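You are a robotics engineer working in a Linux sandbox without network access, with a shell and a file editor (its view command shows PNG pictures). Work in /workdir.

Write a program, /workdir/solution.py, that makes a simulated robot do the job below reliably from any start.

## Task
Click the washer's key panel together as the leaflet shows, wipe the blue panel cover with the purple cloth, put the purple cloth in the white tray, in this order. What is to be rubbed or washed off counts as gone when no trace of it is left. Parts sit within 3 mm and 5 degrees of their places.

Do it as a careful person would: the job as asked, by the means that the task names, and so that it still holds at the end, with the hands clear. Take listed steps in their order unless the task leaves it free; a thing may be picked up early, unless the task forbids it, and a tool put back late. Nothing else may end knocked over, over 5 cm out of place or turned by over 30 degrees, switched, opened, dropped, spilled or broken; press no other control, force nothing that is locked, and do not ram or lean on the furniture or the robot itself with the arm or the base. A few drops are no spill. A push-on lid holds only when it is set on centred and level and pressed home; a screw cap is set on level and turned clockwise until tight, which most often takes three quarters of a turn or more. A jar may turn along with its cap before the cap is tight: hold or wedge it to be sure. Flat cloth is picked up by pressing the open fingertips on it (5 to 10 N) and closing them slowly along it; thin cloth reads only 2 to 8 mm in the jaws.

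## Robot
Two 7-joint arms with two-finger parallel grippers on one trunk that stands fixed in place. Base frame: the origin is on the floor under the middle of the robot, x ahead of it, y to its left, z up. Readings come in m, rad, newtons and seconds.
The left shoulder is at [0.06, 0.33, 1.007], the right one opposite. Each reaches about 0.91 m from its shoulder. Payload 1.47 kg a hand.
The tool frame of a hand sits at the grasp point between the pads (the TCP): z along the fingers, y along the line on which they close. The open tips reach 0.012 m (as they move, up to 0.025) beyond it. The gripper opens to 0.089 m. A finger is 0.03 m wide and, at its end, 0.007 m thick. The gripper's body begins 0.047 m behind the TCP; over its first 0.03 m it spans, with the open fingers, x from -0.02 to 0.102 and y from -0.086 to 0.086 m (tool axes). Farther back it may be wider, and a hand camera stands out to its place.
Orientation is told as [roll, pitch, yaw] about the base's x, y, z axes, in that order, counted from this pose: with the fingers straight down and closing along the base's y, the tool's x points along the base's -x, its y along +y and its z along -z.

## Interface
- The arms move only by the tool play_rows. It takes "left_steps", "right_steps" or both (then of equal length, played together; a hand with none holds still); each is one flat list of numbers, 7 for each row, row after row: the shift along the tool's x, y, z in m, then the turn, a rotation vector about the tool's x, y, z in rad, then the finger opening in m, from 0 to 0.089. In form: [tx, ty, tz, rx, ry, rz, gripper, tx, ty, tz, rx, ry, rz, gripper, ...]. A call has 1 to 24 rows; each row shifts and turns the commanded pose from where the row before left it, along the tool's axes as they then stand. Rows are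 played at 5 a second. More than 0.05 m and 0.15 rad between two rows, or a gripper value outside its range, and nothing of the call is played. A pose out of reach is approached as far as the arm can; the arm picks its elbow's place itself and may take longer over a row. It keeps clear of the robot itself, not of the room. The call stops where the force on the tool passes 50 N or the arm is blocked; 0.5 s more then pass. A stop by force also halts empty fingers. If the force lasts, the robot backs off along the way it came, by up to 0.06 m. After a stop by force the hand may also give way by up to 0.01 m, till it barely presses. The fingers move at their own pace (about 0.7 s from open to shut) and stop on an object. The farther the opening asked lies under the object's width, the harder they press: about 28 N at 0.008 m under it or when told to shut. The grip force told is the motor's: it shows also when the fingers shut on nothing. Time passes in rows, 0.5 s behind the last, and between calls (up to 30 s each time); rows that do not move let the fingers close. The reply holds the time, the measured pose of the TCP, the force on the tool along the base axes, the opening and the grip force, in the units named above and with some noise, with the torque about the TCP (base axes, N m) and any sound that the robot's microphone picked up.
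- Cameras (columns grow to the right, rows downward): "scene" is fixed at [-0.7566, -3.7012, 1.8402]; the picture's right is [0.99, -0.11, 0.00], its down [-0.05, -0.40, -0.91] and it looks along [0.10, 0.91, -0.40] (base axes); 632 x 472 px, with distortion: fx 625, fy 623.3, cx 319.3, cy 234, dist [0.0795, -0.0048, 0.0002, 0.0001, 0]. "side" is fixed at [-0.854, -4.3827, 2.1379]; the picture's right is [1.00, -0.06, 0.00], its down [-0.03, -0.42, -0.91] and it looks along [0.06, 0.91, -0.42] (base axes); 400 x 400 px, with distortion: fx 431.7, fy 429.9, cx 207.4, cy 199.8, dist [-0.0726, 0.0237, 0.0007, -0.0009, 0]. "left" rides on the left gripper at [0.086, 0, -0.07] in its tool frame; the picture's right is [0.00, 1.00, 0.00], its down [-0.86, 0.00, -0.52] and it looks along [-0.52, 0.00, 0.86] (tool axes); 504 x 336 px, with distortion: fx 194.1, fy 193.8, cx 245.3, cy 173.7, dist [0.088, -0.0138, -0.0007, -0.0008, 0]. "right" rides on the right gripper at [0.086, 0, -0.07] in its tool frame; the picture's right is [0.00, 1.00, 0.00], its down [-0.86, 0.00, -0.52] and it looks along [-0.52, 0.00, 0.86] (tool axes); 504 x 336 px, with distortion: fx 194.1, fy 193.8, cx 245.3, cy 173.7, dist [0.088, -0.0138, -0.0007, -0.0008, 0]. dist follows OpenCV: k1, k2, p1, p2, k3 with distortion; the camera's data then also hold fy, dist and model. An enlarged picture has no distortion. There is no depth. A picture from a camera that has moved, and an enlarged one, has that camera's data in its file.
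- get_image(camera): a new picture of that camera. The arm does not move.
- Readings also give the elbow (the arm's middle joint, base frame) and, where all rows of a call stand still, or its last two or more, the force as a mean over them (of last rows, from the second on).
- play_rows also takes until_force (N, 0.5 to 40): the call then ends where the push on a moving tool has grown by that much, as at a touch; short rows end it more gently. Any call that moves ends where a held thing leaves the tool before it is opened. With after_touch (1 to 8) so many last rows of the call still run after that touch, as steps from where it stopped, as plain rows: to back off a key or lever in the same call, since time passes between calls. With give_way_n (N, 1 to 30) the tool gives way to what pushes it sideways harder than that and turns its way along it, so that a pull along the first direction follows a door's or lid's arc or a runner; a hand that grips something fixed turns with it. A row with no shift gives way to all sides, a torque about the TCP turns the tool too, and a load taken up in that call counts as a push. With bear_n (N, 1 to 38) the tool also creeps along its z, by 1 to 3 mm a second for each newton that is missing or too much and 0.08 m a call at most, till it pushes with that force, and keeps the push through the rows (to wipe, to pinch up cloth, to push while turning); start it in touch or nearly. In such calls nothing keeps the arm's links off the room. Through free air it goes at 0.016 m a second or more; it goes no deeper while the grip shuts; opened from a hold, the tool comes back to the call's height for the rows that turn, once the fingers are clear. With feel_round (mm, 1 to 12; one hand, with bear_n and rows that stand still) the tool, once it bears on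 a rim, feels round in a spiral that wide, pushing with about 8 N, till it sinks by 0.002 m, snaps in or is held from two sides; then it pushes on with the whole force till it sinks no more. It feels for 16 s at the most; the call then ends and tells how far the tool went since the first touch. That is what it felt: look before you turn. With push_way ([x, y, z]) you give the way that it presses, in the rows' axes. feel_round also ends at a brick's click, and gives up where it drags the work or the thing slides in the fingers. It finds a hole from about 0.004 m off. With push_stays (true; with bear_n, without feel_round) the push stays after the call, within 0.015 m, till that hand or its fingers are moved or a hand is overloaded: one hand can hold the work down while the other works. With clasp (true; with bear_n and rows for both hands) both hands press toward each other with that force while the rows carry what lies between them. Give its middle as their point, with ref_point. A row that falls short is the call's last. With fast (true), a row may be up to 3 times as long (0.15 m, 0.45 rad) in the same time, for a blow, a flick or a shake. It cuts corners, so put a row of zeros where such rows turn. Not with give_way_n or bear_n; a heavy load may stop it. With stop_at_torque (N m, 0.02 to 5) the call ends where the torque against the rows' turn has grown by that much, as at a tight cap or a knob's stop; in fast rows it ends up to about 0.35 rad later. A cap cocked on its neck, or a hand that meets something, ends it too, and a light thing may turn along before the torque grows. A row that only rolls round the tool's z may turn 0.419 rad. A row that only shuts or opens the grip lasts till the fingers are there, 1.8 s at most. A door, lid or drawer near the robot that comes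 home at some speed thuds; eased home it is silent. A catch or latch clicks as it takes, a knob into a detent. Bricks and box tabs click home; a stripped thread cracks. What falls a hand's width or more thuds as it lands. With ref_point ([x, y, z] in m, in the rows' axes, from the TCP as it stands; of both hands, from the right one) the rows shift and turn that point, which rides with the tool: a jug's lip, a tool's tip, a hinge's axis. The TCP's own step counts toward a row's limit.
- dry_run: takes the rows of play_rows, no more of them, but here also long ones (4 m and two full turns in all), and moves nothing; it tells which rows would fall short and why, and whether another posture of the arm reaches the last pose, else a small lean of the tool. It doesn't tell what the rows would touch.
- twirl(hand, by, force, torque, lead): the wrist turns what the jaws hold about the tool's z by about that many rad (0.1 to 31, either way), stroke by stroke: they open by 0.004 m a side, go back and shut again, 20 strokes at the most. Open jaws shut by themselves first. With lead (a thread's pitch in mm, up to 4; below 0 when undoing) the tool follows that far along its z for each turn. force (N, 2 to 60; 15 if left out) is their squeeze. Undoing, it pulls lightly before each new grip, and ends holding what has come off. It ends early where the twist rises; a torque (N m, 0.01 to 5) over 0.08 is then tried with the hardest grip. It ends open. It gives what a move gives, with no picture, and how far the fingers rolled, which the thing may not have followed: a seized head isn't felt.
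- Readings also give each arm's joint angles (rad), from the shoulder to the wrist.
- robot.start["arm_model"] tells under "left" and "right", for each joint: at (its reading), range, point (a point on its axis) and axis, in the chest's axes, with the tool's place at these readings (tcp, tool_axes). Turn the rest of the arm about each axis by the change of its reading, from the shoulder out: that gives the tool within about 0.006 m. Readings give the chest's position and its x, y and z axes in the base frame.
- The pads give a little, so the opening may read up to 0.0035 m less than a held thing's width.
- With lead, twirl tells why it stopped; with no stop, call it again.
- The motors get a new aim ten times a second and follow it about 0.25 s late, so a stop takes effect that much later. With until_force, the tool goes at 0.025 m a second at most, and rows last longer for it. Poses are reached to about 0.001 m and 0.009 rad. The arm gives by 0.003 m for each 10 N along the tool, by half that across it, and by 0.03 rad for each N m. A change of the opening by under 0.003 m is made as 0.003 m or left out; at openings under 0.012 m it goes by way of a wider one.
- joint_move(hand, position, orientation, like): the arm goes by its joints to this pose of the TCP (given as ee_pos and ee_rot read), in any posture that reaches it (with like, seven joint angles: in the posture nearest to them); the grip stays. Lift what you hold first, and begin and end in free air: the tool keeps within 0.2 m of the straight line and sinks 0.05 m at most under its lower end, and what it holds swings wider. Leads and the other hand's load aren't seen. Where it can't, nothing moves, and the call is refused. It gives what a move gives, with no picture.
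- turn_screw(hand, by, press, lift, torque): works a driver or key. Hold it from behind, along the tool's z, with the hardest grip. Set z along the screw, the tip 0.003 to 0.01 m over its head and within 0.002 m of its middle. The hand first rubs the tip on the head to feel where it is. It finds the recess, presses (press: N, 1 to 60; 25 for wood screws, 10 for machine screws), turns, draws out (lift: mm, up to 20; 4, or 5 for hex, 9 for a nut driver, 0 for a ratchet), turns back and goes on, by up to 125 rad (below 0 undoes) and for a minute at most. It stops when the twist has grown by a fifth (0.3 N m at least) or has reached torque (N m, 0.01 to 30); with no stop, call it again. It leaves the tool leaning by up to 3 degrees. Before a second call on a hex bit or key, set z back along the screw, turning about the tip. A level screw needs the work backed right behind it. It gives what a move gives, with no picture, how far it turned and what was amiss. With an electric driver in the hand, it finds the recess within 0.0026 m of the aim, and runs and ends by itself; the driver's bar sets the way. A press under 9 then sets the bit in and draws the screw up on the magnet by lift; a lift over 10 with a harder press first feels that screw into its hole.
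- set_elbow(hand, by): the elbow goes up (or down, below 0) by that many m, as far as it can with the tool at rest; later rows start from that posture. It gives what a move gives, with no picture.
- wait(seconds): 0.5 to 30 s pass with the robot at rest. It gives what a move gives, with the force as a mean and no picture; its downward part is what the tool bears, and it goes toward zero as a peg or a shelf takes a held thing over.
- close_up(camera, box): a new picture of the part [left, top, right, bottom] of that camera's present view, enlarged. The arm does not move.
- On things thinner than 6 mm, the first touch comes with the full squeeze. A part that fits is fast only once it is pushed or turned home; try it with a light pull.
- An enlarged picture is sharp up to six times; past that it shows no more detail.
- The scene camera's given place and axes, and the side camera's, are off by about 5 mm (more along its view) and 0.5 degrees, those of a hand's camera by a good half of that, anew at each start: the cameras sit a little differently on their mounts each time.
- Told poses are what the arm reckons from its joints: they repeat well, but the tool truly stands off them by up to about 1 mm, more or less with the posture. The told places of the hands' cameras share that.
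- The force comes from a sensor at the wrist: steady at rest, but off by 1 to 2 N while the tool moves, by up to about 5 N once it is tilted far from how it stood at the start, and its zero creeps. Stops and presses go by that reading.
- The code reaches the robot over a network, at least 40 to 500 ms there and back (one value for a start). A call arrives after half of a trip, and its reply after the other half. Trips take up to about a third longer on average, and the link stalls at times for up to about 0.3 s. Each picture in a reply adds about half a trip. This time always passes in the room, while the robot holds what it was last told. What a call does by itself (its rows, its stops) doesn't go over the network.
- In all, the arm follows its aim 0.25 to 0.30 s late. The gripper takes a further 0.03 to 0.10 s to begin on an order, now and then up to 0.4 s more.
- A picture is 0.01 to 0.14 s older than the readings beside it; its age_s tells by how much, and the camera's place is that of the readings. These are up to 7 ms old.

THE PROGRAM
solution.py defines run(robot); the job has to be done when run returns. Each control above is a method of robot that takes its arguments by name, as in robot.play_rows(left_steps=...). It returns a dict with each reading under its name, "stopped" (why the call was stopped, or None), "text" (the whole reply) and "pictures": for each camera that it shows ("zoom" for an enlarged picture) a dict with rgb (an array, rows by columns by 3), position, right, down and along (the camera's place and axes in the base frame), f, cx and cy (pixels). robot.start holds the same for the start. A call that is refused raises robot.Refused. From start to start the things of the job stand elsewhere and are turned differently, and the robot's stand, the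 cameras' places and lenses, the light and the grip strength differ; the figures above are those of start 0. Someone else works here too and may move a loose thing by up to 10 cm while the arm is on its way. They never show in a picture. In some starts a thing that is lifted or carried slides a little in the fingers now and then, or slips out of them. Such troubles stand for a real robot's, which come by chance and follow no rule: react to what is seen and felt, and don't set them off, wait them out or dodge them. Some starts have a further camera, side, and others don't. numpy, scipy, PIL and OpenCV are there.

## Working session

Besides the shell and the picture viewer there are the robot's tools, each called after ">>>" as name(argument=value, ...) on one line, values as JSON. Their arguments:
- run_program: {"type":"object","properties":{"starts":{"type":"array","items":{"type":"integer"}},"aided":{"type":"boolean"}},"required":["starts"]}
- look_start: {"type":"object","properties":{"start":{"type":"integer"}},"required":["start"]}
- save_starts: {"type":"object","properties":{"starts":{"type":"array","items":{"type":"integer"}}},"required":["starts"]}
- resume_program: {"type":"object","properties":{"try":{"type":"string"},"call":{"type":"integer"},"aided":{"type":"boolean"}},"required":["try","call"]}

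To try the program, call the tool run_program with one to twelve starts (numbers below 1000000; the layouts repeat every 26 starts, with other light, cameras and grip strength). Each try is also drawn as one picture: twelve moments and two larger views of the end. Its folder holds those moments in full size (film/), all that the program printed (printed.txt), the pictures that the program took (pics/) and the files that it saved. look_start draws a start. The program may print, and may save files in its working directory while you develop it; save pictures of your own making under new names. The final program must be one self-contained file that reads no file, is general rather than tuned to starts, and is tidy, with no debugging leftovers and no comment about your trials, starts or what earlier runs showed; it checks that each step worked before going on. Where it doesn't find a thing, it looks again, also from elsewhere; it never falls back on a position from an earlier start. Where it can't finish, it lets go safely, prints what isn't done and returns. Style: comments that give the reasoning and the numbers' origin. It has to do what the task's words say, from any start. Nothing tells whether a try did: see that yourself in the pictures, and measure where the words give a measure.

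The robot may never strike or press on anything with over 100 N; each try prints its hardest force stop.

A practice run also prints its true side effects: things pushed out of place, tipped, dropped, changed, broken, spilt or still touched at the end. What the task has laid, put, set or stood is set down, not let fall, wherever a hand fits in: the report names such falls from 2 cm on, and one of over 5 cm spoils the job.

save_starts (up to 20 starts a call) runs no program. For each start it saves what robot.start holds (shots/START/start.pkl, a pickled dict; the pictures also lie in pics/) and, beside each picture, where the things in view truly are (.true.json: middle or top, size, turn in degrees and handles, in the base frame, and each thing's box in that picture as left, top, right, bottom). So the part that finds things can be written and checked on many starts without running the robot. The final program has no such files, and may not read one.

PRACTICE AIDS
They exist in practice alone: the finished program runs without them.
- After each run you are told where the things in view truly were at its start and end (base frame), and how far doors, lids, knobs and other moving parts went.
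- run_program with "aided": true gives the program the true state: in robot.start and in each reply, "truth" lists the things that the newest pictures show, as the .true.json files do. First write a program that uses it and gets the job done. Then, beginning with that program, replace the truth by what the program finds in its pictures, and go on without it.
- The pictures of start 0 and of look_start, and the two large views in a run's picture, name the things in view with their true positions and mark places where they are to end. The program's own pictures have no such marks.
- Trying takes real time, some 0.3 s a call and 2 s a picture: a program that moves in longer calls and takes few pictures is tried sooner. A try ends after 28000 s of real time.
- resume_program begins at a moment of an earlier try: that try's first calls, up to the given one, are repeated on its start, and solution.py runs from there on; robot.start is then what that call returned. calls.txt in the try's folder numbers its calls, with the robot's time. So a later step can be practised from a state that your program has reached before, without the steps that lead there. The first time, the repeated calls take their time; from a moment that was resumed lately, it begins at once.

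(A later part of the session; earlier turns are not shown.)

View /workdir/pics/a.png

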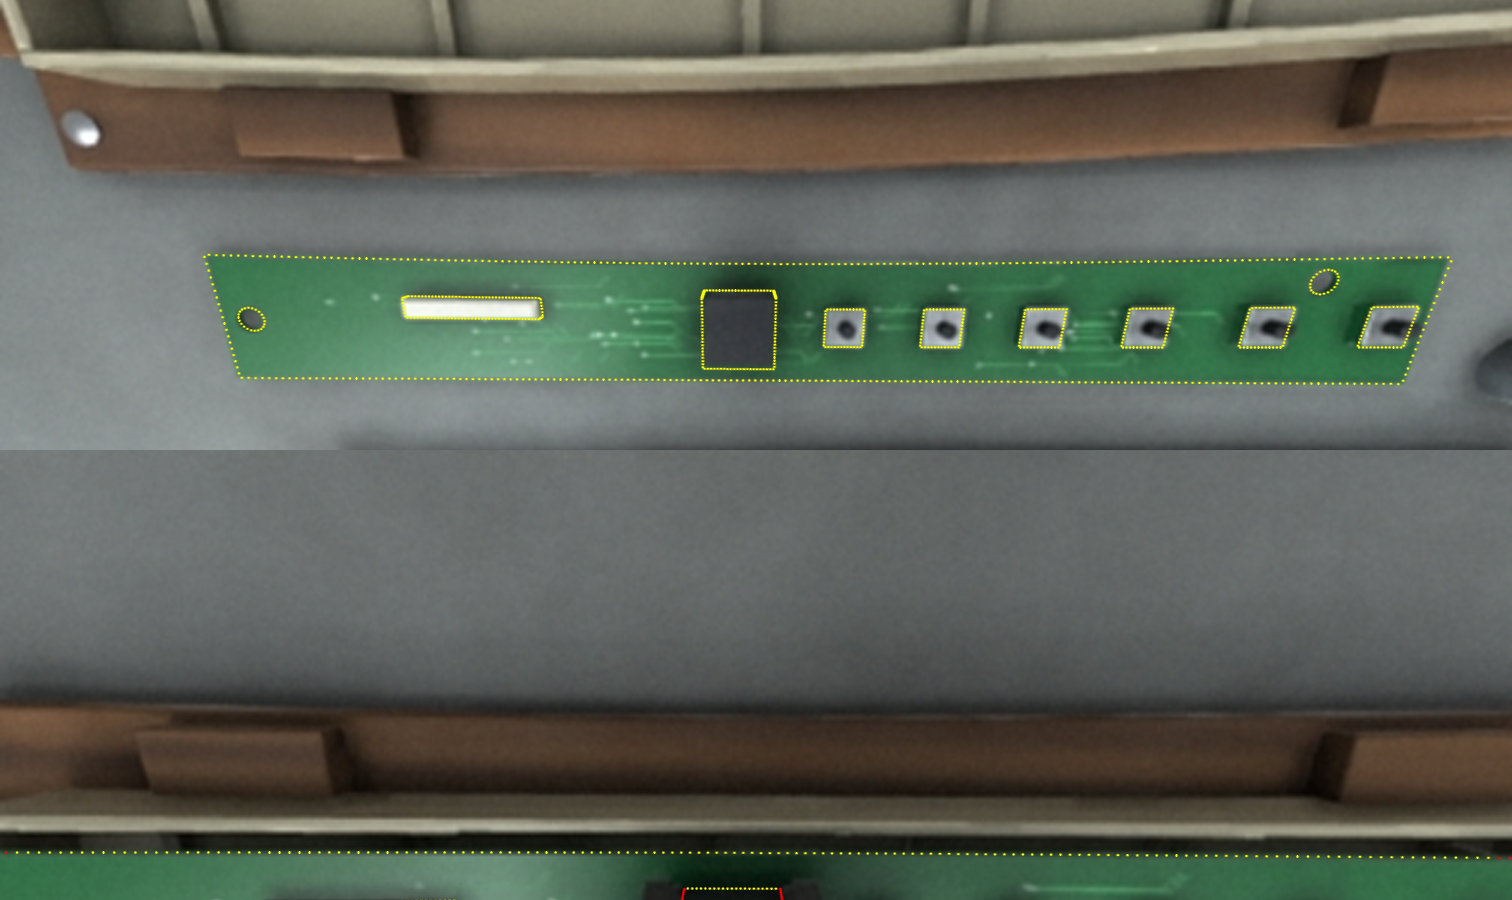

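```bash
cd /workdir && cat build.sh && wc -l src/* && cat src/a_geometry.py src/b_vision.py
```

```text
#!/bin/bash
# build.sh [extra files...]: concatenate the source parts into solution.py
cd /workdir; cat src/*.py "$@" > solution.py; python -m py_compile solution.py && echo built $(wc -l < solution.py) lines
  133 src/a_geometry.py
  299 src/b_vision.py
   67 src/c_parts.py
  258 src/d_hand.py
  144 src/e_find.py
  359 src/f_job.py
 1260 total
"""Click the washer's key panel together, wipe its cover, and lay the cloth in the tray.

The leaflet's order: circuit board on the shell's two pins, display on the board's header,
cover on the shell, four silver caps in the first four holes, then red (POWER) and green (START).

Only the hand cameras are used. A part is first found by its colour, then measured by fitting
a model of its edges. Each hand measures its own targets, so that the small errors of its arm
cancel between the thing it holds and the place where that thing goes.

Poses are in metres in the base frame. Figures on a part are in millimetres in its own frame:
u along it (from the display's end to the keys' end), v across it, w up from its underside.
"""
import cv2
import numpy as np
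from scipy.optimize import least_squares
from scipy.spatial import ConvexHull
from scipy.spatial.transform import Rotation

MM = 0.001
DEG = np.pi / 180
UP = np.array([0.0, 0.0, 1.0])
norm = np.linalg.norm


class Trouble(Exception):
    """A step cannot be finished; the text says why."""


# ---------------------------------------------------------------------------------- geometry

def turn(vector):
    return Rotation.from_rotvec(vector).as_matrix()


def turn_of(matrix):
    return Rotation.from_matrix(matrix).as_rotvec()


def unit(vector):
    return vector / norm(vector, axis=-1, keepdims=True)


def wrap(angle):
    return (angle + np.pi) % (2 * np.pi) - np.pi


class Pose:
    """A frame: axes R and origin t."""

    def __init__(self, R=np.eye(3), t=(0, 0, 0)):
        self.R, self.t = np.array(R, float), np.array(t, float)

    @staticmethod
    def flat(x, y, z, yaw=0.0):
        return Pose(turn(UP * yaw), (x, y, z))

    def __matmul__(self, other):
        return Pose(self.R @ other.R, self.t + self.R @ other.t)

    def inverse(self):
        return Pose(self.R.T, -self.R.T @ self.t)

    def carry(self, points):
        return points @ self.R.T + self.t

    def at(self, u=0, v=0, w=0):
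        return self.carry(np.array([u, v, w]) * MM)

    def moved(self, u=0, v=0, w=0):
        return Pose(self.R, self.at(u, v, w))

    def shifted(self, step):
        return Pose(self.R, self.t + step)

    def turned(self, vector, pivot=(0, 0, 0)):
        """Turned about its own axes through one of its points."""
        R = self.R @ turn(vector)
        return Pose(R, self.at(*pivot) - R @ np.array(pivot) * MM)

    def levelled(self):
        return Pose.flat(*self.t, self.yaw)

    def place_of(self, point):
        """(u, v, w) of a point of the base frame."""
        return (point - self.t) @ self.R / MM

    def near(self, other, distance, angle=np.pi):
        return norm(self.t - other.t) <= distance and norm(turn_of(self.R.T @ other.R)) <= angle

    @property
    def yaw(self):
        return np.arctan2(self.R[1, 0], self.R[0, 0])

    @property
    def slant(self):
        return np.arccos(np.clip(self.R[2, 2], -1, 1))


# ------------------------------------------------------------------------- the gripper's shape

FINGERS_DOWN = np.diag([1.0, -1.0, -1.0])   # with the camera on the far side of the fingers
CAMERA = Pose(turn(turn_of([[0, -0.856, -0.517], [1, 0, 0], [0, -0.517, 0.856]])), (0.086, 0, -0.07))
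WIDE_OPEN = 0.089


def attitude(heading=0.0, tilt=0.0, lean=0.0):
    """Tool axes: the camera's side faces the heading, and the fingers tilt toward it.

    The tilt is about the line on which the fingers close, so the pads stay upright. At 31
    degrees the camera looks straight down. A lean tips the pads too and only serves reach.
    """
    return Rotation.from_euler("ZYX", [heading, -tilt, lean]).as_matrix() @ FINGERS_DOWN


def angles_of(R):
    return Rotation.from_matrix(R @ FINGERS_DOWN).as_euler("ZYX") * [1, -1, 1]


def tip_reach(gap):
    """How far the tips stand beyond the TCP: they swing on 55 mm links, from 12 to 25 mm."""
    return np.sqrt(0.055 ** 2 - (gap / 2 - 0.0089) ** 2) - 0.030


def fingers_at(point, R, gap):
    """Tool pose that puts the lowest edge of the tilted, 30 mm wide fingers at a point."""
    side = 0.015 * np.clip(-R[2, 0] / 0.05, -1, 1)
    return Pose(R, point - R @ [side, 0, tip_reach(gap)])


def camera_over(point, distance, heading=0.0, tilt=31 * DEG):
    """Tool pose from which the camera looks at a point."""
    R = attitude(heading, tilt)
    return Pose(R, point - R @ (CAMERA.t + distance * CAMERA.R[:, 2]))


# ---------------------------------------------------------------------------------- pictures

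class Shot:
    """One picture of a hand camera, with the camera's corrected pose."""

    def __init__(self, picture, gap, mount, tint):
        self.rgb = picture["rgb"].astype(np.float32)
        self.focal = np.array([picture["f"], picture.get("fy", picture["f"])])
        self.centre = np.array([picture["cx"], picture["cy"]])
        self.lens = np.array(picture.get("dist", np.zeros(5)), float)
        axes = np.column_stack([picture["right"], picture["down"], picture["along"]])
        self.told = Pose(turn(turn_of(axes)), picture["position"])
        self.pose = self.told @ mount
        self.tint = tint
        self.channels = {"any": self.rgb}
        # The fingers and the gripper's body hide part of the view: keep their outlines.
        tip = tip_reach(gap)
        profile = ((-1, 1), (9, 1), (-1, -60), (22, -30), (40, -45), (45, -60))
        bodies = [[(x, side * (gap / 2 + y * MM), tip + z * MM) for x in (-0.016, 0.016) for y, z in profile]
                  for side in (1, -1)]
        bodies.append([(x, y, z) for x in (-0.02, 0.025) for y in (-0.1, 0.1) for z in (-0.044, -0.06)])
        self.hidden = []
        for body in bodies:
            q = (CAMERA @ mount).inverse().carry(np.array(body))
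            self.hidden.append(ConvexHull(q[:, :2] / q[:, 2:]).equations)

    def rays(self, points):
        q = (points - self.pose.t) @ self.pose.R
        return q[..., :2] / np.maximum(q[..., 2:], 1e-3), q[..., 2]

    def project(self, points):
        x, y = np.moveaxis(self.rays(points)[0], -1, 0)
        k1, k2, p1, p2, _ = self.lens
        r2 = np.minimum(x * x + y * y, 3.5)   # beyond the picture's corner the lens formula folds back
        k = 1 + k1 * r2 + k2 * r2 * r2
        bent = np.stack([x * k + 2 * p1 * x * y + p2 * (r2 + 2 * x * x),
                         y * k + p1 * (r2 + 2 * y * y) + 2 * p2 * x * y], -1)
        return bent * self.focal + self.centre

    def sees(self, points, margin=0.0):
        rays, depth = self.rays(points)
        pixels = self.project(points)
        seen = (depth > 0.02) & ((pixels > 4) & (pixels < np.array(self.rgb.shape[1::-1]) - 5)).all(-1)
        for outline in self.hidden:
            seen &= (rays @ outline[:, :2].T + outline[:, 2]).max(-1) > margin / np.maximum(depth, 0.02)
        return seen

    def channel(self, name):
        if name not in self.channels:
            self.channels[name] = self.rgb @ np.array(CONTRASTS[name], np.float32)
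        return self.channels[name]

    def colours(self, points):
        """Brightness, red and blue of a grid of points: logarithms, relative to the grey table.

        Ratios to the table take out the colour cast and the exposure of each camera.
        """
        pixels = self.project(points).astype(np.float32)
        soft = cv2.GaussianBlur(self.rgb, (0, 0), 0.6)
        r, g, b = np.moveaxis(np.log(cv2.remap(soft, pixels[..., 0], pixels[..., 1], cv2.INTER_LINEAR) + 8), -1, 0)
        return np.stack([(r + g + b) / 3, r - g, b - g], -1) - self.tint


# Mixes of red, green and blue in which a shape is brighter than what lies round it.
CONTRASTS = {"light": (1 / 3, 1 / 3, 1 / 3), "dark": (-1 / 3, -1 / 3, -1 / 3),
             "green": (-0.5, 1, -0.5), "not green": (0.5, -1, 0.5),
             "blue": (-1, 0, 1), "not blue": (1, 0, -1)}


# -------------------------------------------------------------------- measuring by the edges

def rectangle(u, v, length, width, w):
    return np.array([(u + a * length / 2, v + b * width / 2, w)
                     for a, b in ((-1, -1), (1, -1), (1, 1), (-1, 1))]) * MM


def circle(u, v, diameter, w):
    a = np.arange(32) * np.pi / 16
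    return np.column_stack([u + diameter / 2 * np.cos(a), v + diameter / 2 * np.sin(a), w + 0 * a]) * MM


class Shape:
    """One outline on a part: a flat loop, or the silhouette of the body spanned by several."""

    def __init__(self, contrast, *loops):
        self.contrast, self.solid, self.corners = contrast, len(loops) > 1, np.vstack(loops)
        self.length = np.ptp(self.corners[:, 0])

    def outline(self, eye):
        """Evenly spaced points of the outline as seen from a point, with its direction there."""
        corners = self.corners
        if self.solid:
            axis = unit(np.clip(eye, corners.min(0), corners.max(0)) - eye + 1e-9)
            across = unit(np.cross(axis, [0.31, 0.83, 0.46]))
            rays = corners - eye
            seen = np.column_stack([rays @ across, rays @ np.cross(across, axis)])
            corners = corners[ConvexHull(seen / np.maximum(rays @ axis, 1e-6)[:, None]).vertices]
        sides = np.roll(corners, -1, 0) - corners
        ends = np.r_[0, np.cumsum(norm(sides, axis=1))]
        count = max(16, int(ends[-1] / (2 * MM if self.length > 0.05 else MM)))
        along = (np.arange(count) + 0.5) * ends[-1] / count
        i = np.searchsorted(ends, along) - 1
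        return corners[i] + unit(sides[i]) * (along - ends[i])[:, None], unit(sides[i])


def find_edges(shapes, pose, shot, reach):
    """For each visible outline point, the best edge of the picture within reach across it."""
    found = []
    eye = pose.inverse().carry(shot.pose.t)
    for number, shape in enumerate(shapes):
        points, directions = shape.outline(eye)
        seen = shot.sees(pose.carry(points), 0.7 * reach)
        if seen.sum() < 2:
            continue
        points, directions = points[seen], directions[seen]
        pixels = shot.project(pose.carry(points))
        along = unit(shot.project(pose.carry(points + 1e-4 * directions)) - pixels)
        across = np.column_stack([-along[:, 1], along[:, 0]])
        scale = shot.focal[0] / shot.rays(pose.carry(points))[1]
        span = np.maximum(reach * scale, 2.0)[:, None]
        half = int(min(np.ceil(2 * span.max()), 40))
        offsets = np.linspace(-1, 1, 2 * half + 1) * span
        image = shot.channel(shape.contrast)

        def sample(offset):
            places = [(pixels[:, None] + across[:, None] * offset[..., None] + side * along[:, None])
                      .astype(np.float32) for side in (-1.5, 0, 1.5)]
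            return np.mean([cv2.remap(image, q[..., 0], q[..., 1], cv2.INTER_CUBIC,
                                      borderMode=cv2.BORDER_REPLICATE) for q in places], 0)

        width = np.maximum(0.75, span / half)
        step = sample(offsets - width) - sample(offsets + width)
        if step.ndim == 3:
            step = np.sqrt((step ** 2).mean(-1))
        peak = (step[:, 1:-1] >= step[:, :-2]) & (step[:, 1:-1] >= step[:, 2:])
        merit = step[:, 1:-1] * np.exp(-0.5 * (offsets[:, 1:-1] / span) ** 2)
        row, best = np.arange(len(points)), np.argmax(np.where(peak, merit, -1e3), 1) + 1
        before, top, after = step[row, best - 1], step[row, best], step[row, best + 1]
        between = np.clip(0.5 * (before - after) / np.minimum(before - 2 * top + after, -1e-6), -1, 1)
        offset = offsets[row, best] + between * span[:, 0] / half
        strength = np.where(peak[row, best - 1] & (top > 3), top, 0)   # 3 grey levels: the grain
        # The two ends of a long outline count as features of their own.
        end = np.sign(points[:, 0]) * (abs(directions[:, 1]) > 0.7) * (shape.length > 0.15)
        found.append((points, pixels + across * offset[:, None], across, scale, strength, 3 * number + end))
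    return [np.concatenate(column) for column in zip(*found)]


class Fit:
    """The pose at which a part's outlines lie best on the edges of some pictures.

    slack: how far the pose may be off in u, v, w (mm) and about these axes through the pivot
    (degrees). reaches: how far (mm) edges are looked for, round after round.
    share: the part of the visible outline that ends up on an edge. A right pose has 0.7 to 1, a
    wrong one under 0.4, unless it is merely shifted along a row of like features; then one
    feature is left without its edges, which `weakest` tells.
    """

    def __init__(self, shapes, start, shots, slack, reaches=(5, 3, 1.5, 0.8), pivot=(0, 0, 0)):
        self.pose, self.share, self.weakest, self.count = start, 0.0, 0.0, 0
        prior = np.diag((np.array(slack) * np.repeat([MM, DEG], 3)) ** -2)
        x = np.zeros(6)

        def pose_of(change):
            return start.turned(change[3:], pivot).shifted(start.R @ change[:3])

        def misses(change):
            pose = pose_of(change)
            return np.concatenate([((shot.project(pose.carry(e[0])) - e[1]) * e[2]).sum(1) / e[3]
                                   for shot, e in edges])

        for reach in reaches:
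            edges = [(shot, find_edges(shapes, pose_of(x), shot, reach * MM)) for shot in shots]
            edges = [(shot, e) for shot, e in edges if e]
            if not edges:
                return
            scale, strength, feature = (np.concatenate([e[i] for _, e in edges]) for i in (3, 4, 5))
            noise = np.hypot(0.25 / scale, 0.05 * MM)   # a quarter pixel, and the model's own error
            for i, narrow in enumerate((0.6, 0.4, 0.3, 0.2, 0.2)):
                miss = misses(x)
                if i % 3 == 0:
                    slope = np.column_stack([(misses(x + 1e-5 * d) - miss) / 1e-5 for d in np.eye(6)])
                stray = miss / np.maximum(narrow * reach * MM, 1.5 * noise)
                weight = np.minimum(strength / 12, 1) / (2 * noise * (1 + stray ** 2)) ** 2
                self.information = slope.T @ (slope * weight[:, None])
                x = x - np.linalg.solve(self.information + prior, slope.T @ (weight * miss) + prior @ x)
        met = (strength > 0) & (np.abs(misses(x)) < np.maximum(0.4 * MM, 0.6 / scale))
        self.pose, self.share, self.count = pose_of(x), met.mean(), int(met.sum())
        features = (met[feature == k] for k in set(feature))
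        self.weakest = min((points.mean() for points in features if len(points) >= 14), default=0)

    @property
    def sure(self):
        return self.share > 0.55 and self.weakest > 0.25 and self.count >= 40


def camera_mount(sightings):
    """Where a camera really sits on its hand, from one thing at rest seen from several sides.

    sightings: (camera pose as told, Fit made with that pose). Returns the correction, the
    thing's pose, and the largest miss in units of what the fit and the arm (0.3 mm, 0.1
    degrees between postures) leave open.
    """
    weights = []
    for camera, seen in sightings:
        lever = np.eye(6)
        lever[:3, 3:] = np.cross(seen.pose.t - (camera @ CAMERA.inverse()).t, np.eye(3))
        axes = np.kron(np.eye(2), seen.pose.R)
        spread = 9 * axes @ np.linalg.inv(seen.information + np.eye(6)) @ axes.T
        spread += lever @ np.diag(np.repeat([0.3 * MM, 0.1 * DEG], 3) ** 2) @ lever.T
        weights.append(np.linalg.cholesky(np.linalg.inv(spread)).T)

    def unpack(x):
        first = sightings[0][1].pose
        return Pose(turn(x[3:6]), x[:3]), Pose(turn(x[9:]) @ first.R, first.t + x[6:9])

    def misses(x):
        mount, thing = unpack(x)
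        out = []
        for (camera, seen), weight in zip(sightings, weights):
            looks = camera @ (camera @ mount).inverse() @ thing
            out.append(weight @ np.r_[looks.t - seen.pose.t, turn_of(looks.R @ seen.pose.R.T)])
        return np.r_[np.concatenate(out), x[:3] / (5 * MM), x[3:6] / (0.6 * DEG)]   # the mount's stated error

    best = least_squares(misses, np.zeros(12), x_scale=1e-3)
    return (*unpack(best.x), np.abs(best.fun).max())


# ------------------------------------------------------------------------- finding by colour

def ramp(value, zero, one):
    return np.clip((value - zero) / (one - zero), 0, 1)


def hue_like(colours, hue, spread, least):
    """1 where a colour has this hue (degrees in the red-blue plane) and at least this strength."""
    red, blue = colours[..., 1], colours[..., 2]
    off = wrap(np.arctan2(blue, red) - hue * DEG) / (spread * DEG)
    return np.exp(-off ** 4) * ramp(np.hypot(red, blue), 0.8 * least, 1.2 * least)


def pale_like(colours, blueness):
    """1 where a colour is light and only just bluer (below 0: warmer) than the table."""
    light, red, blue = np.moveaxis(colours, -1, 0)
    share = (blue - red) / blueness
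    return ramp(share, 0.25, 0.6) * ramp(share, 2, 1.5) * ramp(light, -0.3, -0.1) * ramp(abs(red + blue), 0.12, 0.08)


class Plan:
    """A picture laid flat on a level plane, 2 mm to the cell, over all the table within reach."""

    CELL = 2 * MM

    def __init__(self, shot, height):
        x, y = np.meshgrid(np.arange(0.49, 1.06, self.CELL), np.arange(-0.56, 0.56, self.CELL), indexing="ij")
        self.points = np.stack([x, y, height + 0 * x], -1)
        self.seen = shot.sees(self.points, 2 * MM)
        self.colours = shot.colours(self.points)

    def cells(self, points):
        index = np.round((points[..., :2] - self.points[0, 0, :2]) / self.CELL).astype(int)
        return tuple(np.moveaxis(np.clip(index, 0, np.array(self.seen.shape) - 1), -1, 0))

    def matches(self, part, count):
        """Likely places of a part, best first: its colour inside its outline, and none just outside.

        Unseen cells count neither way, so a part that is half hidden is still placed rightly.
        """
        vote = ((part.colour(self.colours) - 0.35) * self.seen).astype(np.float32)
        half = np.array(part.size[:2]) / 2
        reach = int((norm(half) + 10) * MM / self.CELL)
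        x, y = np.mgrid[-reach:reach + 1, -reach:reach + 1] * self.CELL / MM
        round_part = half[0] == half[1]
        yaws = [0.0] if round_part else np.arange(0, np.pi, 8 / half[0])   # the ends move 8 mm a step
        best, best_yaw = np.full(vote.shape, -1.0), np.zeros(vote.shape)
        for yaw in yaws:
            u, v = x * np.cos(yaw) + y * np.sin(yaw), y * np.cos(yaw) - x * np.sin(yaw)
            beyond = np.hypot(u, v) - half[0] if round_part else np.maximum(abs(u) - half[0], abs(v) - half[1])
            inside, outside = beyond < 0, (beyond > 2) & (beyond < 9)
            pattern = (inside / inside.sum() - 0.6 * outside / outside.sum()).astype(np.float32)
            score = cv2.filter2D(vote, -1, pattern, borderType=cv2.BORDER_CONSTANT)
            best_yaw[score > best] = yaw
            best = np.maximum(best, score)
        places = []
        while len(places) < count and best.max() > 0.2:
            cell = np.unravel_index(np.argmax(best), best.shape)
            places.append((best[cell], Pose.flat(*self.points[cell], best_yaw[cell])))
            best[norm(self.points - self.points[cell], axis=-1) < max(2 * half[1], half[0]) * MM] = -1
        return places

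    def room(self, centre=UP, radius=0.0):
        """For each cell, the distance to the nearest one that is not seen to be bare table.
        What is within the radius of the centre does not count."""
        soft = cv2.GaussianBlur(self.colours, (0, 0), 1)
        bare = self.seen & (norm(soft[..., 1:], axis=-1) < 0.05) & (soft[..., 0] > -0.5) & (soft[..., 0] < 0.35)
        bare |= norm((self.points - centre)[..., :2], axis=-1) < radius
        bare = cv2.medianBlur(bare.astype(np.uint8), 3)
        return cv2.distanceTransform(bare, cv2.DIST_L2, 5) * self.CELL
```

```bash
cd /workdir && cat src/c_parts.py src/d_hand.py
```

```text
# --------------------------------------------------------------------------------- the parts
# Sizes and colours were measured in close pictures of the parts. Hues are angles in the plane of
# log(red/green) and log(blue/green); strengths allow for glare, which halves them.

class Part:
    """size: (u, v, w); face: w of the surface that shows the colour; details: the places
    worth enlarging; width: what the jaws read when they hold it."""

    def __init__(self, name, size, face, colour, shapes, details=(), width=0):
        self.name, self.size, self.face, self.colour = name, size, face, colour
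        self.shapes, self.details, self.width = shapes, details, width * MM


KEYS = (10, 40, 70, 100, 133, 165)   # u of the six switches and of the holes over them
PINS = ((-172, 0), (149, 12.5))
RELAY = -22.8                        # u of the relay, the one tall block on the board
HEADER = -105                        # u of the header and of the window over it

SHELL = Part(
    "beige shell", (374, 50, 24), 20, lambda c: hue_like(c, 280, 22, 0.12),
    [Shape("light", rectangle(0, 0, 374, 50, 24)), Shape("dark", rectangle(0, 0, 368, 44, 24))]
    + [Shape("light", circle(u, v, 6, 21.3)) for u, v in PINS],
    details=[rectangle(u, 0, 90, 64, 24) for u in (-155, 155)])

BOARD = Part(
    "green circuit board", (360, 38, 15), 2, lambda c: hue_like(c, 210, 18, 0.25),
    [Shape("green", rectangle(0, 0, 360, 38, 0), rectangle(0, 0, 360, 38, 1.6)),
     Shape("not green", rectangle(RELAY, 0, 21.8, 21.8, 1.6), rectangle(RELAY, 0, 21.8, 21.8, 14.6)),
     Shape("not green", rectangle(HEADER, 5, 40, 6, 1.6), rectangle(HEADER, 5, 40, 6, 5),
           rectangle(HEADER, 5, 37.6, 3.6, 6.2))]
    + [Shape("not green", circle(u, v, 7.2, 1.6)) for u, v in PINS]
    + [Shape("not green", rectangle(u, 0, 12, 12, 6.6)) for u in KEYS],
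    width=22)

DIGITS = ([Shape("not blue", np.array([(-6.9, -6.7, 12), (2.1, -6.7, 12), (-2.4, 5.6, 12)]) * MM)]
          + [Shape("blue", rectangle(u, v, 10.5, 6.05, 12))
             for u in (-34.25, -18.7, 14.05, 31.45) for v in (-3.9, 3.85)])

DISPLAY = Part(
    "black display", (100, 28, 12), 12,
    lambda c: np.maximum(ramp(c[..., 0], -0.3, -0.5) * ramp(norm(c[..., 1:], axis=-1), 0.2, 0.1),
                         hue_like(c, 303, 14, 0.15)),
    [Shape("dark", rectangle(0, 0, 100, 28, 0), rectangle(0, 0, 100, 28, 12))] + DIGITS,
    details=[rectangle(0, 0, 120, 50, 12)], width=28)

COVER = Part(
    "blue cover", (381, 57, 14), 14, lambda c: hue_like(c, 142, 20, 0.11),
    [Shape("blue", rectangle(0, 0, 381, 57, 14))] + [Shape("not blue", circle(u, 0, 21, 14)) for u in KEYS],
    details=[rectangle(90, 0, 215, 75, 14)], width=57)

CAP_SHAPES = [Shape("any", circle(0, 0, 18.8, 0), circle(0, 0, 20, 0.8), circle(0, 0, 20, 18.2),
                    circle(0, 0, 19.2, 18.7), circle(0, 0, 6, 20)),
              Shape("any", circle(0, 0, 19.7, 18.4))]
SILVER, RED, GREEN = (
    Part(name + " cap", (20, 20, 20), 17, colour, CAP_SHAPES, details=[rectangle(0, 0, 50, 50, 10)], width=19.5)
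    for name, colour in (("silver", lambda c: pale_like(c, 0.115)),
                         ("red", lambda c: hue_like(c, 355, 18, 0.4)),
                         ("green", lambda c: hue_like(c, 215, 18, 0.35))))
CAPS = (SILVER, SILVER, SILVER, SILVER, RED, GREEN)   # hole by hole, as the leaflet shows them

TRAY = Part(
    "white tray", (235, 180, 30), 30, lambda c: pale_like(c, -0.06),
    [Shape("any", rectangle(0, 0, 235, 180, 30))])

CLOTH = Part("purple cloth", (180, 90, 6), 6, lambda c: hue_like(c, 67, 22, 0.25), [])


# ---------------------------------------------------------------------------------- the hands

class Grip:
    """How a hand takes a part: the tool's attitude in the part's frame, the point (u, v, w) for
    the fingers' lowest edge, and the opening (mm) on the way down and for letting go."""

    def __init__(self, heading, tilt, point, opening, release=None):
        self.R, self.point = attitude(heading * DEG, tilt * DEG), np.array(point, float)
        self.opening, self.release = opening * MM, (release or opening) * MM

    def tool(self, part, pose):
        return pose @ fingers_at(self.point * MM, self.R, part.width)

    def stance(self, part, pose):
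        """60 mm higher and a little back, the camera sees the part past the fingers. The arm
        stands nearly as it will for the grip, so its errors are the same for both."""
        tool = self.tool(part, pose)
        return tool.shifted(0.06 * UP - 0.025 * unit(tool.R[:, 0] * [1, 1, 0]))


class Hand:
    """One arm with its gripper, its wrist sensor and its camera."""

    def __init__(self, robot, side):
        self.robot, self.side = robot, side
        self.outward = 1 if side == "left" else -1
        self.shoulder = np.array(robot.start["chest position"]) + [0.06, 0.33 * self.outward, 0]
        self.mount, self.tint = Pose(), np.zeros(3)
        self.table = 0.74       # a usual table's height, for the first look; then measured
        self.part = None        # what the hand holds ...
        self.held = Pose()      # ... how that sits in the tool's frame ...
        self.origin = Pose()    # ... and the tool's pose when it took it
        self.snaps = 0
        self.read(robot.start)
        self.aim, self.opening = self.pose, WIDE_OPEN

    def read(self, reply):
        turned = Rotation.from_euler("xyz", reply[self.side + "_ee_rot"]).as_matrix()
        self.pose = Pose(turned @ np.diag([-1.0, 1.0, -1.0]), reply[self.side + "_ee_pos"])
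        self.gap = reply[self.side + "_finger_gap"]
        self.force = np.array(reply[self.side + "_wrist_force"])
        self.stopped = reply["stopped"]
        self.snaps += any("snap" in line for line in reply["text"].split("\n") if line.startswith("heard"))

    # ---- moving

    def spare_reach(self, tool):
        """How far the arm is from being stretched out at a pose; below 0, do not go there.

        From the arm's model: the wrist is 0.247 m behind the TCP, and comes at most 0.649 m from
        the upper arm's root, which swings round the shoulder at 0.076 m. The last joint turns
        the hand about 135 degrees either way from straight ahead.
        """
        x, y, z = tool.t - 0.247 * tool.R[:, 2] - self.shoulder
        if abs(angles_of(tool.R)[0]) > 132 * DEG:
            return -1.0
        return 0.645 - np.hypot(y, np.hypot(x, z) - 0.076)

    def rows(self, *poses, step=0.045, rest=3):
        """Rows from the present aim through some poses, halting at each so no corner is cut.

        Heading, tilt and lean change evenly, so the hand never turns round the back.
        """
        rows, last = [], self.aim
        for goal in poses:
            start, first = last, angles_of(last.R)
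            change = angles_of(goal.R) - first
            count = int(np.ceil(max(norm(goal.t - start.t) / step, np.abs(change).sum() / 0.14) - 1e-6))
            for share in np.arange(1, count + 1) / max(count, 1):
                pose = Pose(attitude(*(first + share * change)), start.t + share * (goal.t - start.t))
                rows.append([*last.R.T @ (pose.t - last.t), *turn_of(last.R.T @ pose.R), self.opening])
                last = pose
            rows += self.still(1 if count and rest else 0)
        return rows + self.still(max(rest - 1, 0))

    def still(self, count):
        return [[0, 0, 0, 0, 0, 0, self.opening]] * count

    def play(self, rows, **options):
        """Play rows; False if they were stopped. Raises Trouble when what was held is gone."""
        for first in range(0, len(rows), 24):
            batch = np.array(rows[first:first + 24], float)
            self.read(self.robot.play_rows(**{self.side + "_steps": batch.ravel().tolist()}, **options))
            for row in batch:
                self.aim = self.aim @ Pose(turn(row[3:6]), row[:3])
            if self.stopped:
                self.aim = self.pose   # a stop also sets the robot's aim to where the hand is
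                break
        if self.part and not self.holds(self.part):
            name, self.part = self.part.name, None
            raise Trouble(f"the {name} slipped out of the fingers")
        return not self.stopped

    def move(self, *poses, step=0.045):
        """Move through free air, and make sure of having arrived."""
        if not self.play(self.rows(*poses, step=step)):
            if "left the tool" not in self.stopped or not self.play(self.rows(poses[-1], step=step)):
                raise Trouble(f"the {self.side} arm was stopped: {self.stopped}")
        miss = self.pose.t - self.aim.t
        if norm(miss) > 6 * MM:
            self.aim = self.pose
            raise Trouble(f"the {self.side} arm cannot get where it should")
        # Readings are rounded and the joints stick a little: trust aim and reading by halves.
        self.aim = Pose(turn(turn_of(self.pose.R @ self.aim.R.T) / 2) @ self.aim.R, self.aim.t + miss / 2)

    def nudge(self, goal):
        """Steps under 1 mm or 0.4 degrees are lost in the joints' friction: go by a detour."""
        self.move(goal.turned(np.array([1, 1, 2]) * DEG).shifted(6 * MM * UP), goal)

    def rise(self, height, step=0.015):
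        self.move(self.aim.shifted(height * UP), step=step)

    def travel(self, goal, opening=WIDE_OPEN):
        """Go with empty fingers, over all that stands on the table: the finished panel is 48 mm
        high, and the tips are up to 30 mm under the TCP."""
        def high(pose):
            return pose.shifted(UP * max(0, self.table + 0.085 - pose.t[2]))

        if not high(self.aim).near(self.aim, 5 * MM):
            self.move(high(self.aim), step=0.02)
        self.opening = opening
        self.move(high(goal), goal)

    def park(self):
        self.travel(Pose(attitude(0, 15 * DEG), (0.5, 0.3 * self.outward, self.table + 0.21)))

    def face_forward(self):
        """Roll the hand so that its camera is on the far side, the way its last joint allows."""
        model = self.robot.start["arm_model"][self.side]
        sense = np.sign(np.dot(model["axis"][6], model["tool_axes"][2]))
        joint = self.robot.start[self.side + "_joint angles"][6]
        heading = angles_of(self.pose.R)[0]
        roll = min((heading, heading - np.copysign(2 * np.pi, heading)), key=lambda a: abs(joint + sense * a))
        self.play([[0, 0, 0, 0, 0, roll / 10, self.opening]] * 10 + self.still(2))

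    # ---- feeling

    def touch(self, depth, newtons=3, step=0.002, way=-UP):
        """Advance until something pushes back; True if it did."""
        for _ in range(2):
            goal = self.aim.shifted(way * depth)
            if self.play(self.rows(goal, step=step, rest=0), until_force=newtons):
                return False
            if "left the tool" not in self.stopped:
                break
            depth = (goal.t - self.pose.t) @ way
        return True

    def give(self):
        """How the arm yields to a force at the tool (m/N), as measured by pressing on the table.

        It is soft this far out, and a push from below also bends it outward.
        """
        out = (self.pose.t - self.shoulder) * [1, 1, 0]
        softness, out = (norm(out) / 0.72) ** 1.3 * MM, unit(out)
        axes = np.array([out, np.cross(UP, out), UP])
        return softness * axes.T @ np.array([[0.6, 0, 0.33], [0, 0.7, 0], [0.33, 0, 0.97]]) @ axes

    def bear(self, newtons, zero):
        """Change the aim so that the hand presses straight down with this force."""
        missing = UP * newtons - (self.force - zero)
        self.play(self.rows(self.aim.shifted(-self.give() @ missing), step=0.003))

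    def click(self, levels):
        """From a light touch, press harder step by step till it snaps; then ease off."""
        self.play(self.still(3))
        zero, height, before = self.force, self.pose.t[2], self.snaps
        for newtons in levels:
            self.bear(newtons, zero)
            # The catches take within 2 mm: far more means that something else is yielding.
            if self.snaps > before or height - self.pose.t[2] > 5 * MM:
                break
        self.bear(0, zero)

    def wiggle(self, radius, twist=0.0):
        """Rub the held part round in a widening spiral with 3 N, so that it drops into its seat."""
        centre = self.aim.shifted(-self.give() @ UP * 3)
        rows, last = [], self.aim
        for a in np.linspace(0, 5 * np.pi, 21):
            share = a / (5 * np.pi)
            pose = Pose(turn(UP * twist * share * np.sin(1.6 * a)) @ centre.R,
                        centre.t + radius * share * np.array([np.cos(a), np.sin(a), 0]))
            rows.append([*last.R.T @ (pose.t - last.t), *turn_of(last.R.T @ pose.R), self.opening])
            last = pose
        if self.play(rows + self.still(2)):
            self.play(self.rows(self.pose))   # aim at where it has come to rest: that ends the push

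    # ---- holding

    def jaws(self, opening):
        self.opening = opening
        self.play(self.still(4))

    def holds(self, part):
        if part is CLOTH:
            return 1.5 * MM < self.gap < 20 * MM
        return abs(self.gap - part.width) < 3 * MM

    def take(self, part, pose, grip):
        """Come down round a part, feeling for anything in the way, and close on it."""
        tool, up = grip.tool(part, pose), pose.R[:, 2]
        self.opening = grip.opening
        self.move(tool.shifted(0.024 * up))
        if self.touch(0.024, 4, 0.004, -up) and (self.pose.t - tool.t) @ up > 3 * MM:
            raise Trouble(f"the fingers met something on the way to the {part.name}")
        self.play(self.still(2))
        self.held, self.origin = self.pose.inverse() @ pose, self.pose
        self.jaws(0)
        if not self.holds(part):
            self.jaws(grip.opening)
            raise Trouble(f"the jaws did not close on the {part.name}")
        self.part = part

    def holding(self):
        return self.pose @ self.held

    def tool_for(self, goal):
        """The tool pose that brings the held part to a pose."""
        return goal @ self.held.inverse()

    def release(self, opening):
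        self.part = None
        self.jaws(opening)

    def withdraw(self):
        """After a mishap: put what is still held back where it was, and get clear."""
        try:
            if self.part:
                top = max(self.aim.t[2], self.origin.t[2]) + 0.02
                self.move(*(pose.shifted(UP * (top - pose.t[2])) for pose in (self.aim, self.origin)), step=0.02)
                self.touch(top - self.origin.t[2] + 0.005, step=0.003)
        except Trouble as trouble:
            print(trouble)
        if self.part:
            self.release(self.gap + 10 * MM)
        if self.pose.t[2] < self.table + 0.08:
            self.play(self.rows(self.aim.shifted(UP * (self.table + 0.085 - self.aim.t[2])), step=0.01))

    # ---- looking

    def look(self, *regions):
        """A wide picture, and an enlarged one of each region (points in the base frame)."""
        picture = self.robot.get_image(camera=self.side)["pictures"][self.side]
        shots = [Shot(picture, self.gap, self.mount, self.tint)]
        size = np.array(shots[0].rgb.shape[1::-1])
        for region in regions:
            pixels = np.clip(shots[0].project(region), 0, size)
            half = np.maximum(np.ptp(pixels, axis=0) / 2, size / 12)   # sharp up to six times
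            middle = np.clip((pixels.min(0) + pixels.max(0)) / 2, half, size - half)
            box = [int(value) for value in (*middle - half, *middle + half)]
            picture = self.robot.close_up(camera=self.side, box=box)["pictures"]["zoom"]
            shots.append(Shot(picture, self.gap, self.mount, self.tint))
        return shots

    def look_at(self, part, pose, *more):
        return self.look(*(pose.carry(detail) for detail in part.details), *more)
```

```bash
cd /workdir && cat src/e_find.py
```

```text
# ---------------------------------------------------------------------------- finding the parts

# How far a pose may be off (mm along u, v, w; degrees about them).
LEVEL = (10, 10, 2, 0.2, 0.2, 3)
ANYHOW = (10, 10, 10, 4, 4, 4)
# Points of the table that a hand looks at from 0.32 m, one after the other, till it finds a
# thing. Each picture takes in about 0.75 m by 0.4 m; y counts outward on that hand's side.
SURVEYS = {"left": ((0.62, 0.08), (0.72, 0.26), (0.62, -0.1), (0.76, 0.05), (0.56, 0.28)),
           "right": ((0.63, 0.23), (0.66, 0.0), (0.75, 0.2), (0.6, 0.42), (0.56, -0.12))}


def survey(hand):
    for x, y in SURVEYS[hand.side]:
        hand.travel(camera_over(np.array([x, y * hand.outward, hand.table]), 0.32))
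        shot = hand.look()[0]
        if not hand.tint.any():
            plan = Plan(shot, hand.table)
            hand.tint = shot.tint = np.median(plan.colours[plan.seen], 0)   # most of it is table
        yield shot


def sight(part, shot, base, count=2):
    """Rough poses of a part that may lie flat at some height, best first."""
    places = Plan(shot, base + part.face * MM).matches(part, count + 2)
    return [pose.moved(w=-part.face) for score, pose in places if score > 0.3][:count]


def both_ways(pose):
    return pose, pose.turned(UP * np.pi)


def refine(part, start, shots, table):
    """Fit a part from a rough pose. One picture tells the roll of a narrow thing badly, so it is
    taken to lie level if that explains the edges about as well."""
    fit = Fit(part.shapes, start, shots, ANYHOW, (8, 5, 3, 1.5, 0.8))
    if fit.share > 0.3 and fit.pose.slant < 15 * DEG:
        face = fit.pose.at(w=part.face)
        height = face[2] - part.face * MM
        start = Pose.flat(*face[:2], table if abs(height - table) < 5 * MM else height, fit.pose.yaw)
        level = Fit(part.shapes, start, shots, LEVEL, (3, 1.5, 0.8))
        if level.count > 0.94 * fit.count:
            level.pose = level.pose.levelled()
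            return level
    return fit


def search(part, shots, table):
    """The best fit of a part anywhere in the pictures: on the table, on the jig, on the shell."""
    best = None
    for height in (0, 12, 24, 36):
        for rough in sight(part, shots[0], table + height * MM):
            for start in both_ways(rough):
                fit = refine(part, start, shots, table)
                if best is None or (fit.sure, fit.count) > (best.sure, best.count):
                    best = fit
        if best and best.sure:
            break
    return best


def find(hand, part, stance, guess=None):
    """Measure a part from close by; stance(pose) tells from where.

    If it is not where it was last seen, look round the table for it, and come close again.
    """
    def leads():
        if guess:
            yield guess
        for shot in survey(hand):
            fit = search(part, [shot], hand.table)
            if fit and fit.share > 0.4:
                yield fit.pose

    for lead in leads():
        for _ in range(3):
            if hand.spare_reach(stance(lead)) < -4 * MM:
                break
            hand.travel(stance(lead))
            shots = hand.look_at(part, lead)
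            fit = refine(part, lead, shots, hand.table)
            if not fit.sure:
                fit = search(part, shots, hand.table)
            if not (fit and fit.sure):
                break
            if fit.pose.near(lead, 12 * MM, 8 * DEG):
                return fit.pose
            lead = fit.pose
    raise Trouble(f"the {part.name} is not to be found within the {hand.side} hand's reach")


def from_above(part, distance):
    return lambda pose: camera_over(pose.at(w=part.size[2]), distance)


def calibrate(hand):
    """Find the camera's true place on the hand (it is told up to 8 mm wrong) and the table's
    height, from five views of the cover: its outline and six holes fix its pose well."""
    cover = next((fit.pose for shot in survey(hand) for fit in [search(COVER, [shot], hand.table)]
                  if fit and fit.sure), None)
    if not cover:
        raise Trouble("the blue cover is not to be seen")
    spot = 60 if hand.side == "left" else 130   # among the holes, toward this arm
    hand.mount, sightings = Pose(), []
    for heading, tilt in ((0, 31), (-80, 31), (0, 0), (80, 31), (0, 45)):
        views = (camera_over(cover.at(spot, 0, 14), 0.2, heading * DEG, less * DEG) for less in range(tilt, -11, -10))
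        view = next((view for view in views if hand.spare_reach(view) > 0.01), None)
        if view:
            hand.travel(view)
            shots = hand.look_at(COVER, cover)
            fit = Fit(COVER.shapes, cover, shots, ANYHOW, (10, 6, 3, 1.5, 0.8))
            if not fit.sure:
                fit = search(COVER, shots, hand.table)
                fit = fit and Fit(COVER.shapes, fit.pose, shots, ANYHOW, (1.5, 0.8))
            if fit and fit.sure:
                sightings.append((shots[0].told, fit))
    if len(sightings) < 4:
        raise Trouble("the cover was not seen from enough sides")
    mount, cover, miss = camera_mount(sightings)
    if miss > 5:
        raise Trouble("the views of the cover do not agree")
    hand.mount, hand.table = mount, cover.t[2]
    hand.park()


def find_in_hand(hand, shapes, grip, shots, reaches):
    """Correct how the held part sits. Between the pads it can only slide, or turn about the line
    on which they close; if it is not where it was, those ways are tried."""
    across = np.abs(grip.R[:, 1]).round()
    along = np.cross(across, UP)
    slack = np.r_[4 - 3 * across, 1.2 + 2 * across]
    expected, best = hand.holding(), None
    changes = [(a, b, c) for a in (0, -4, 4, -9, 9) for b in (0, -3, -7, 3) for c in (0, -4, 4)]
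    for tip, drop, slide in sorted(changes, key=norm):
        start = expected.turned(across * tip * DEG, grip.point).moved(*(drop * UP + slide * along))
        fit = Fit(shapes, start, shots, slack, reaches, grip.point)
        if best is None or fit.share > best.share:
            best = fit
        if best.sure and best.share > 0.68:
            break
    if not best.sure:
        raise Trouble(f"the {hand.part.name} is not seen in the fingers as it should be")
    hand.held = hand.pose.inverse() @ best.pose
```

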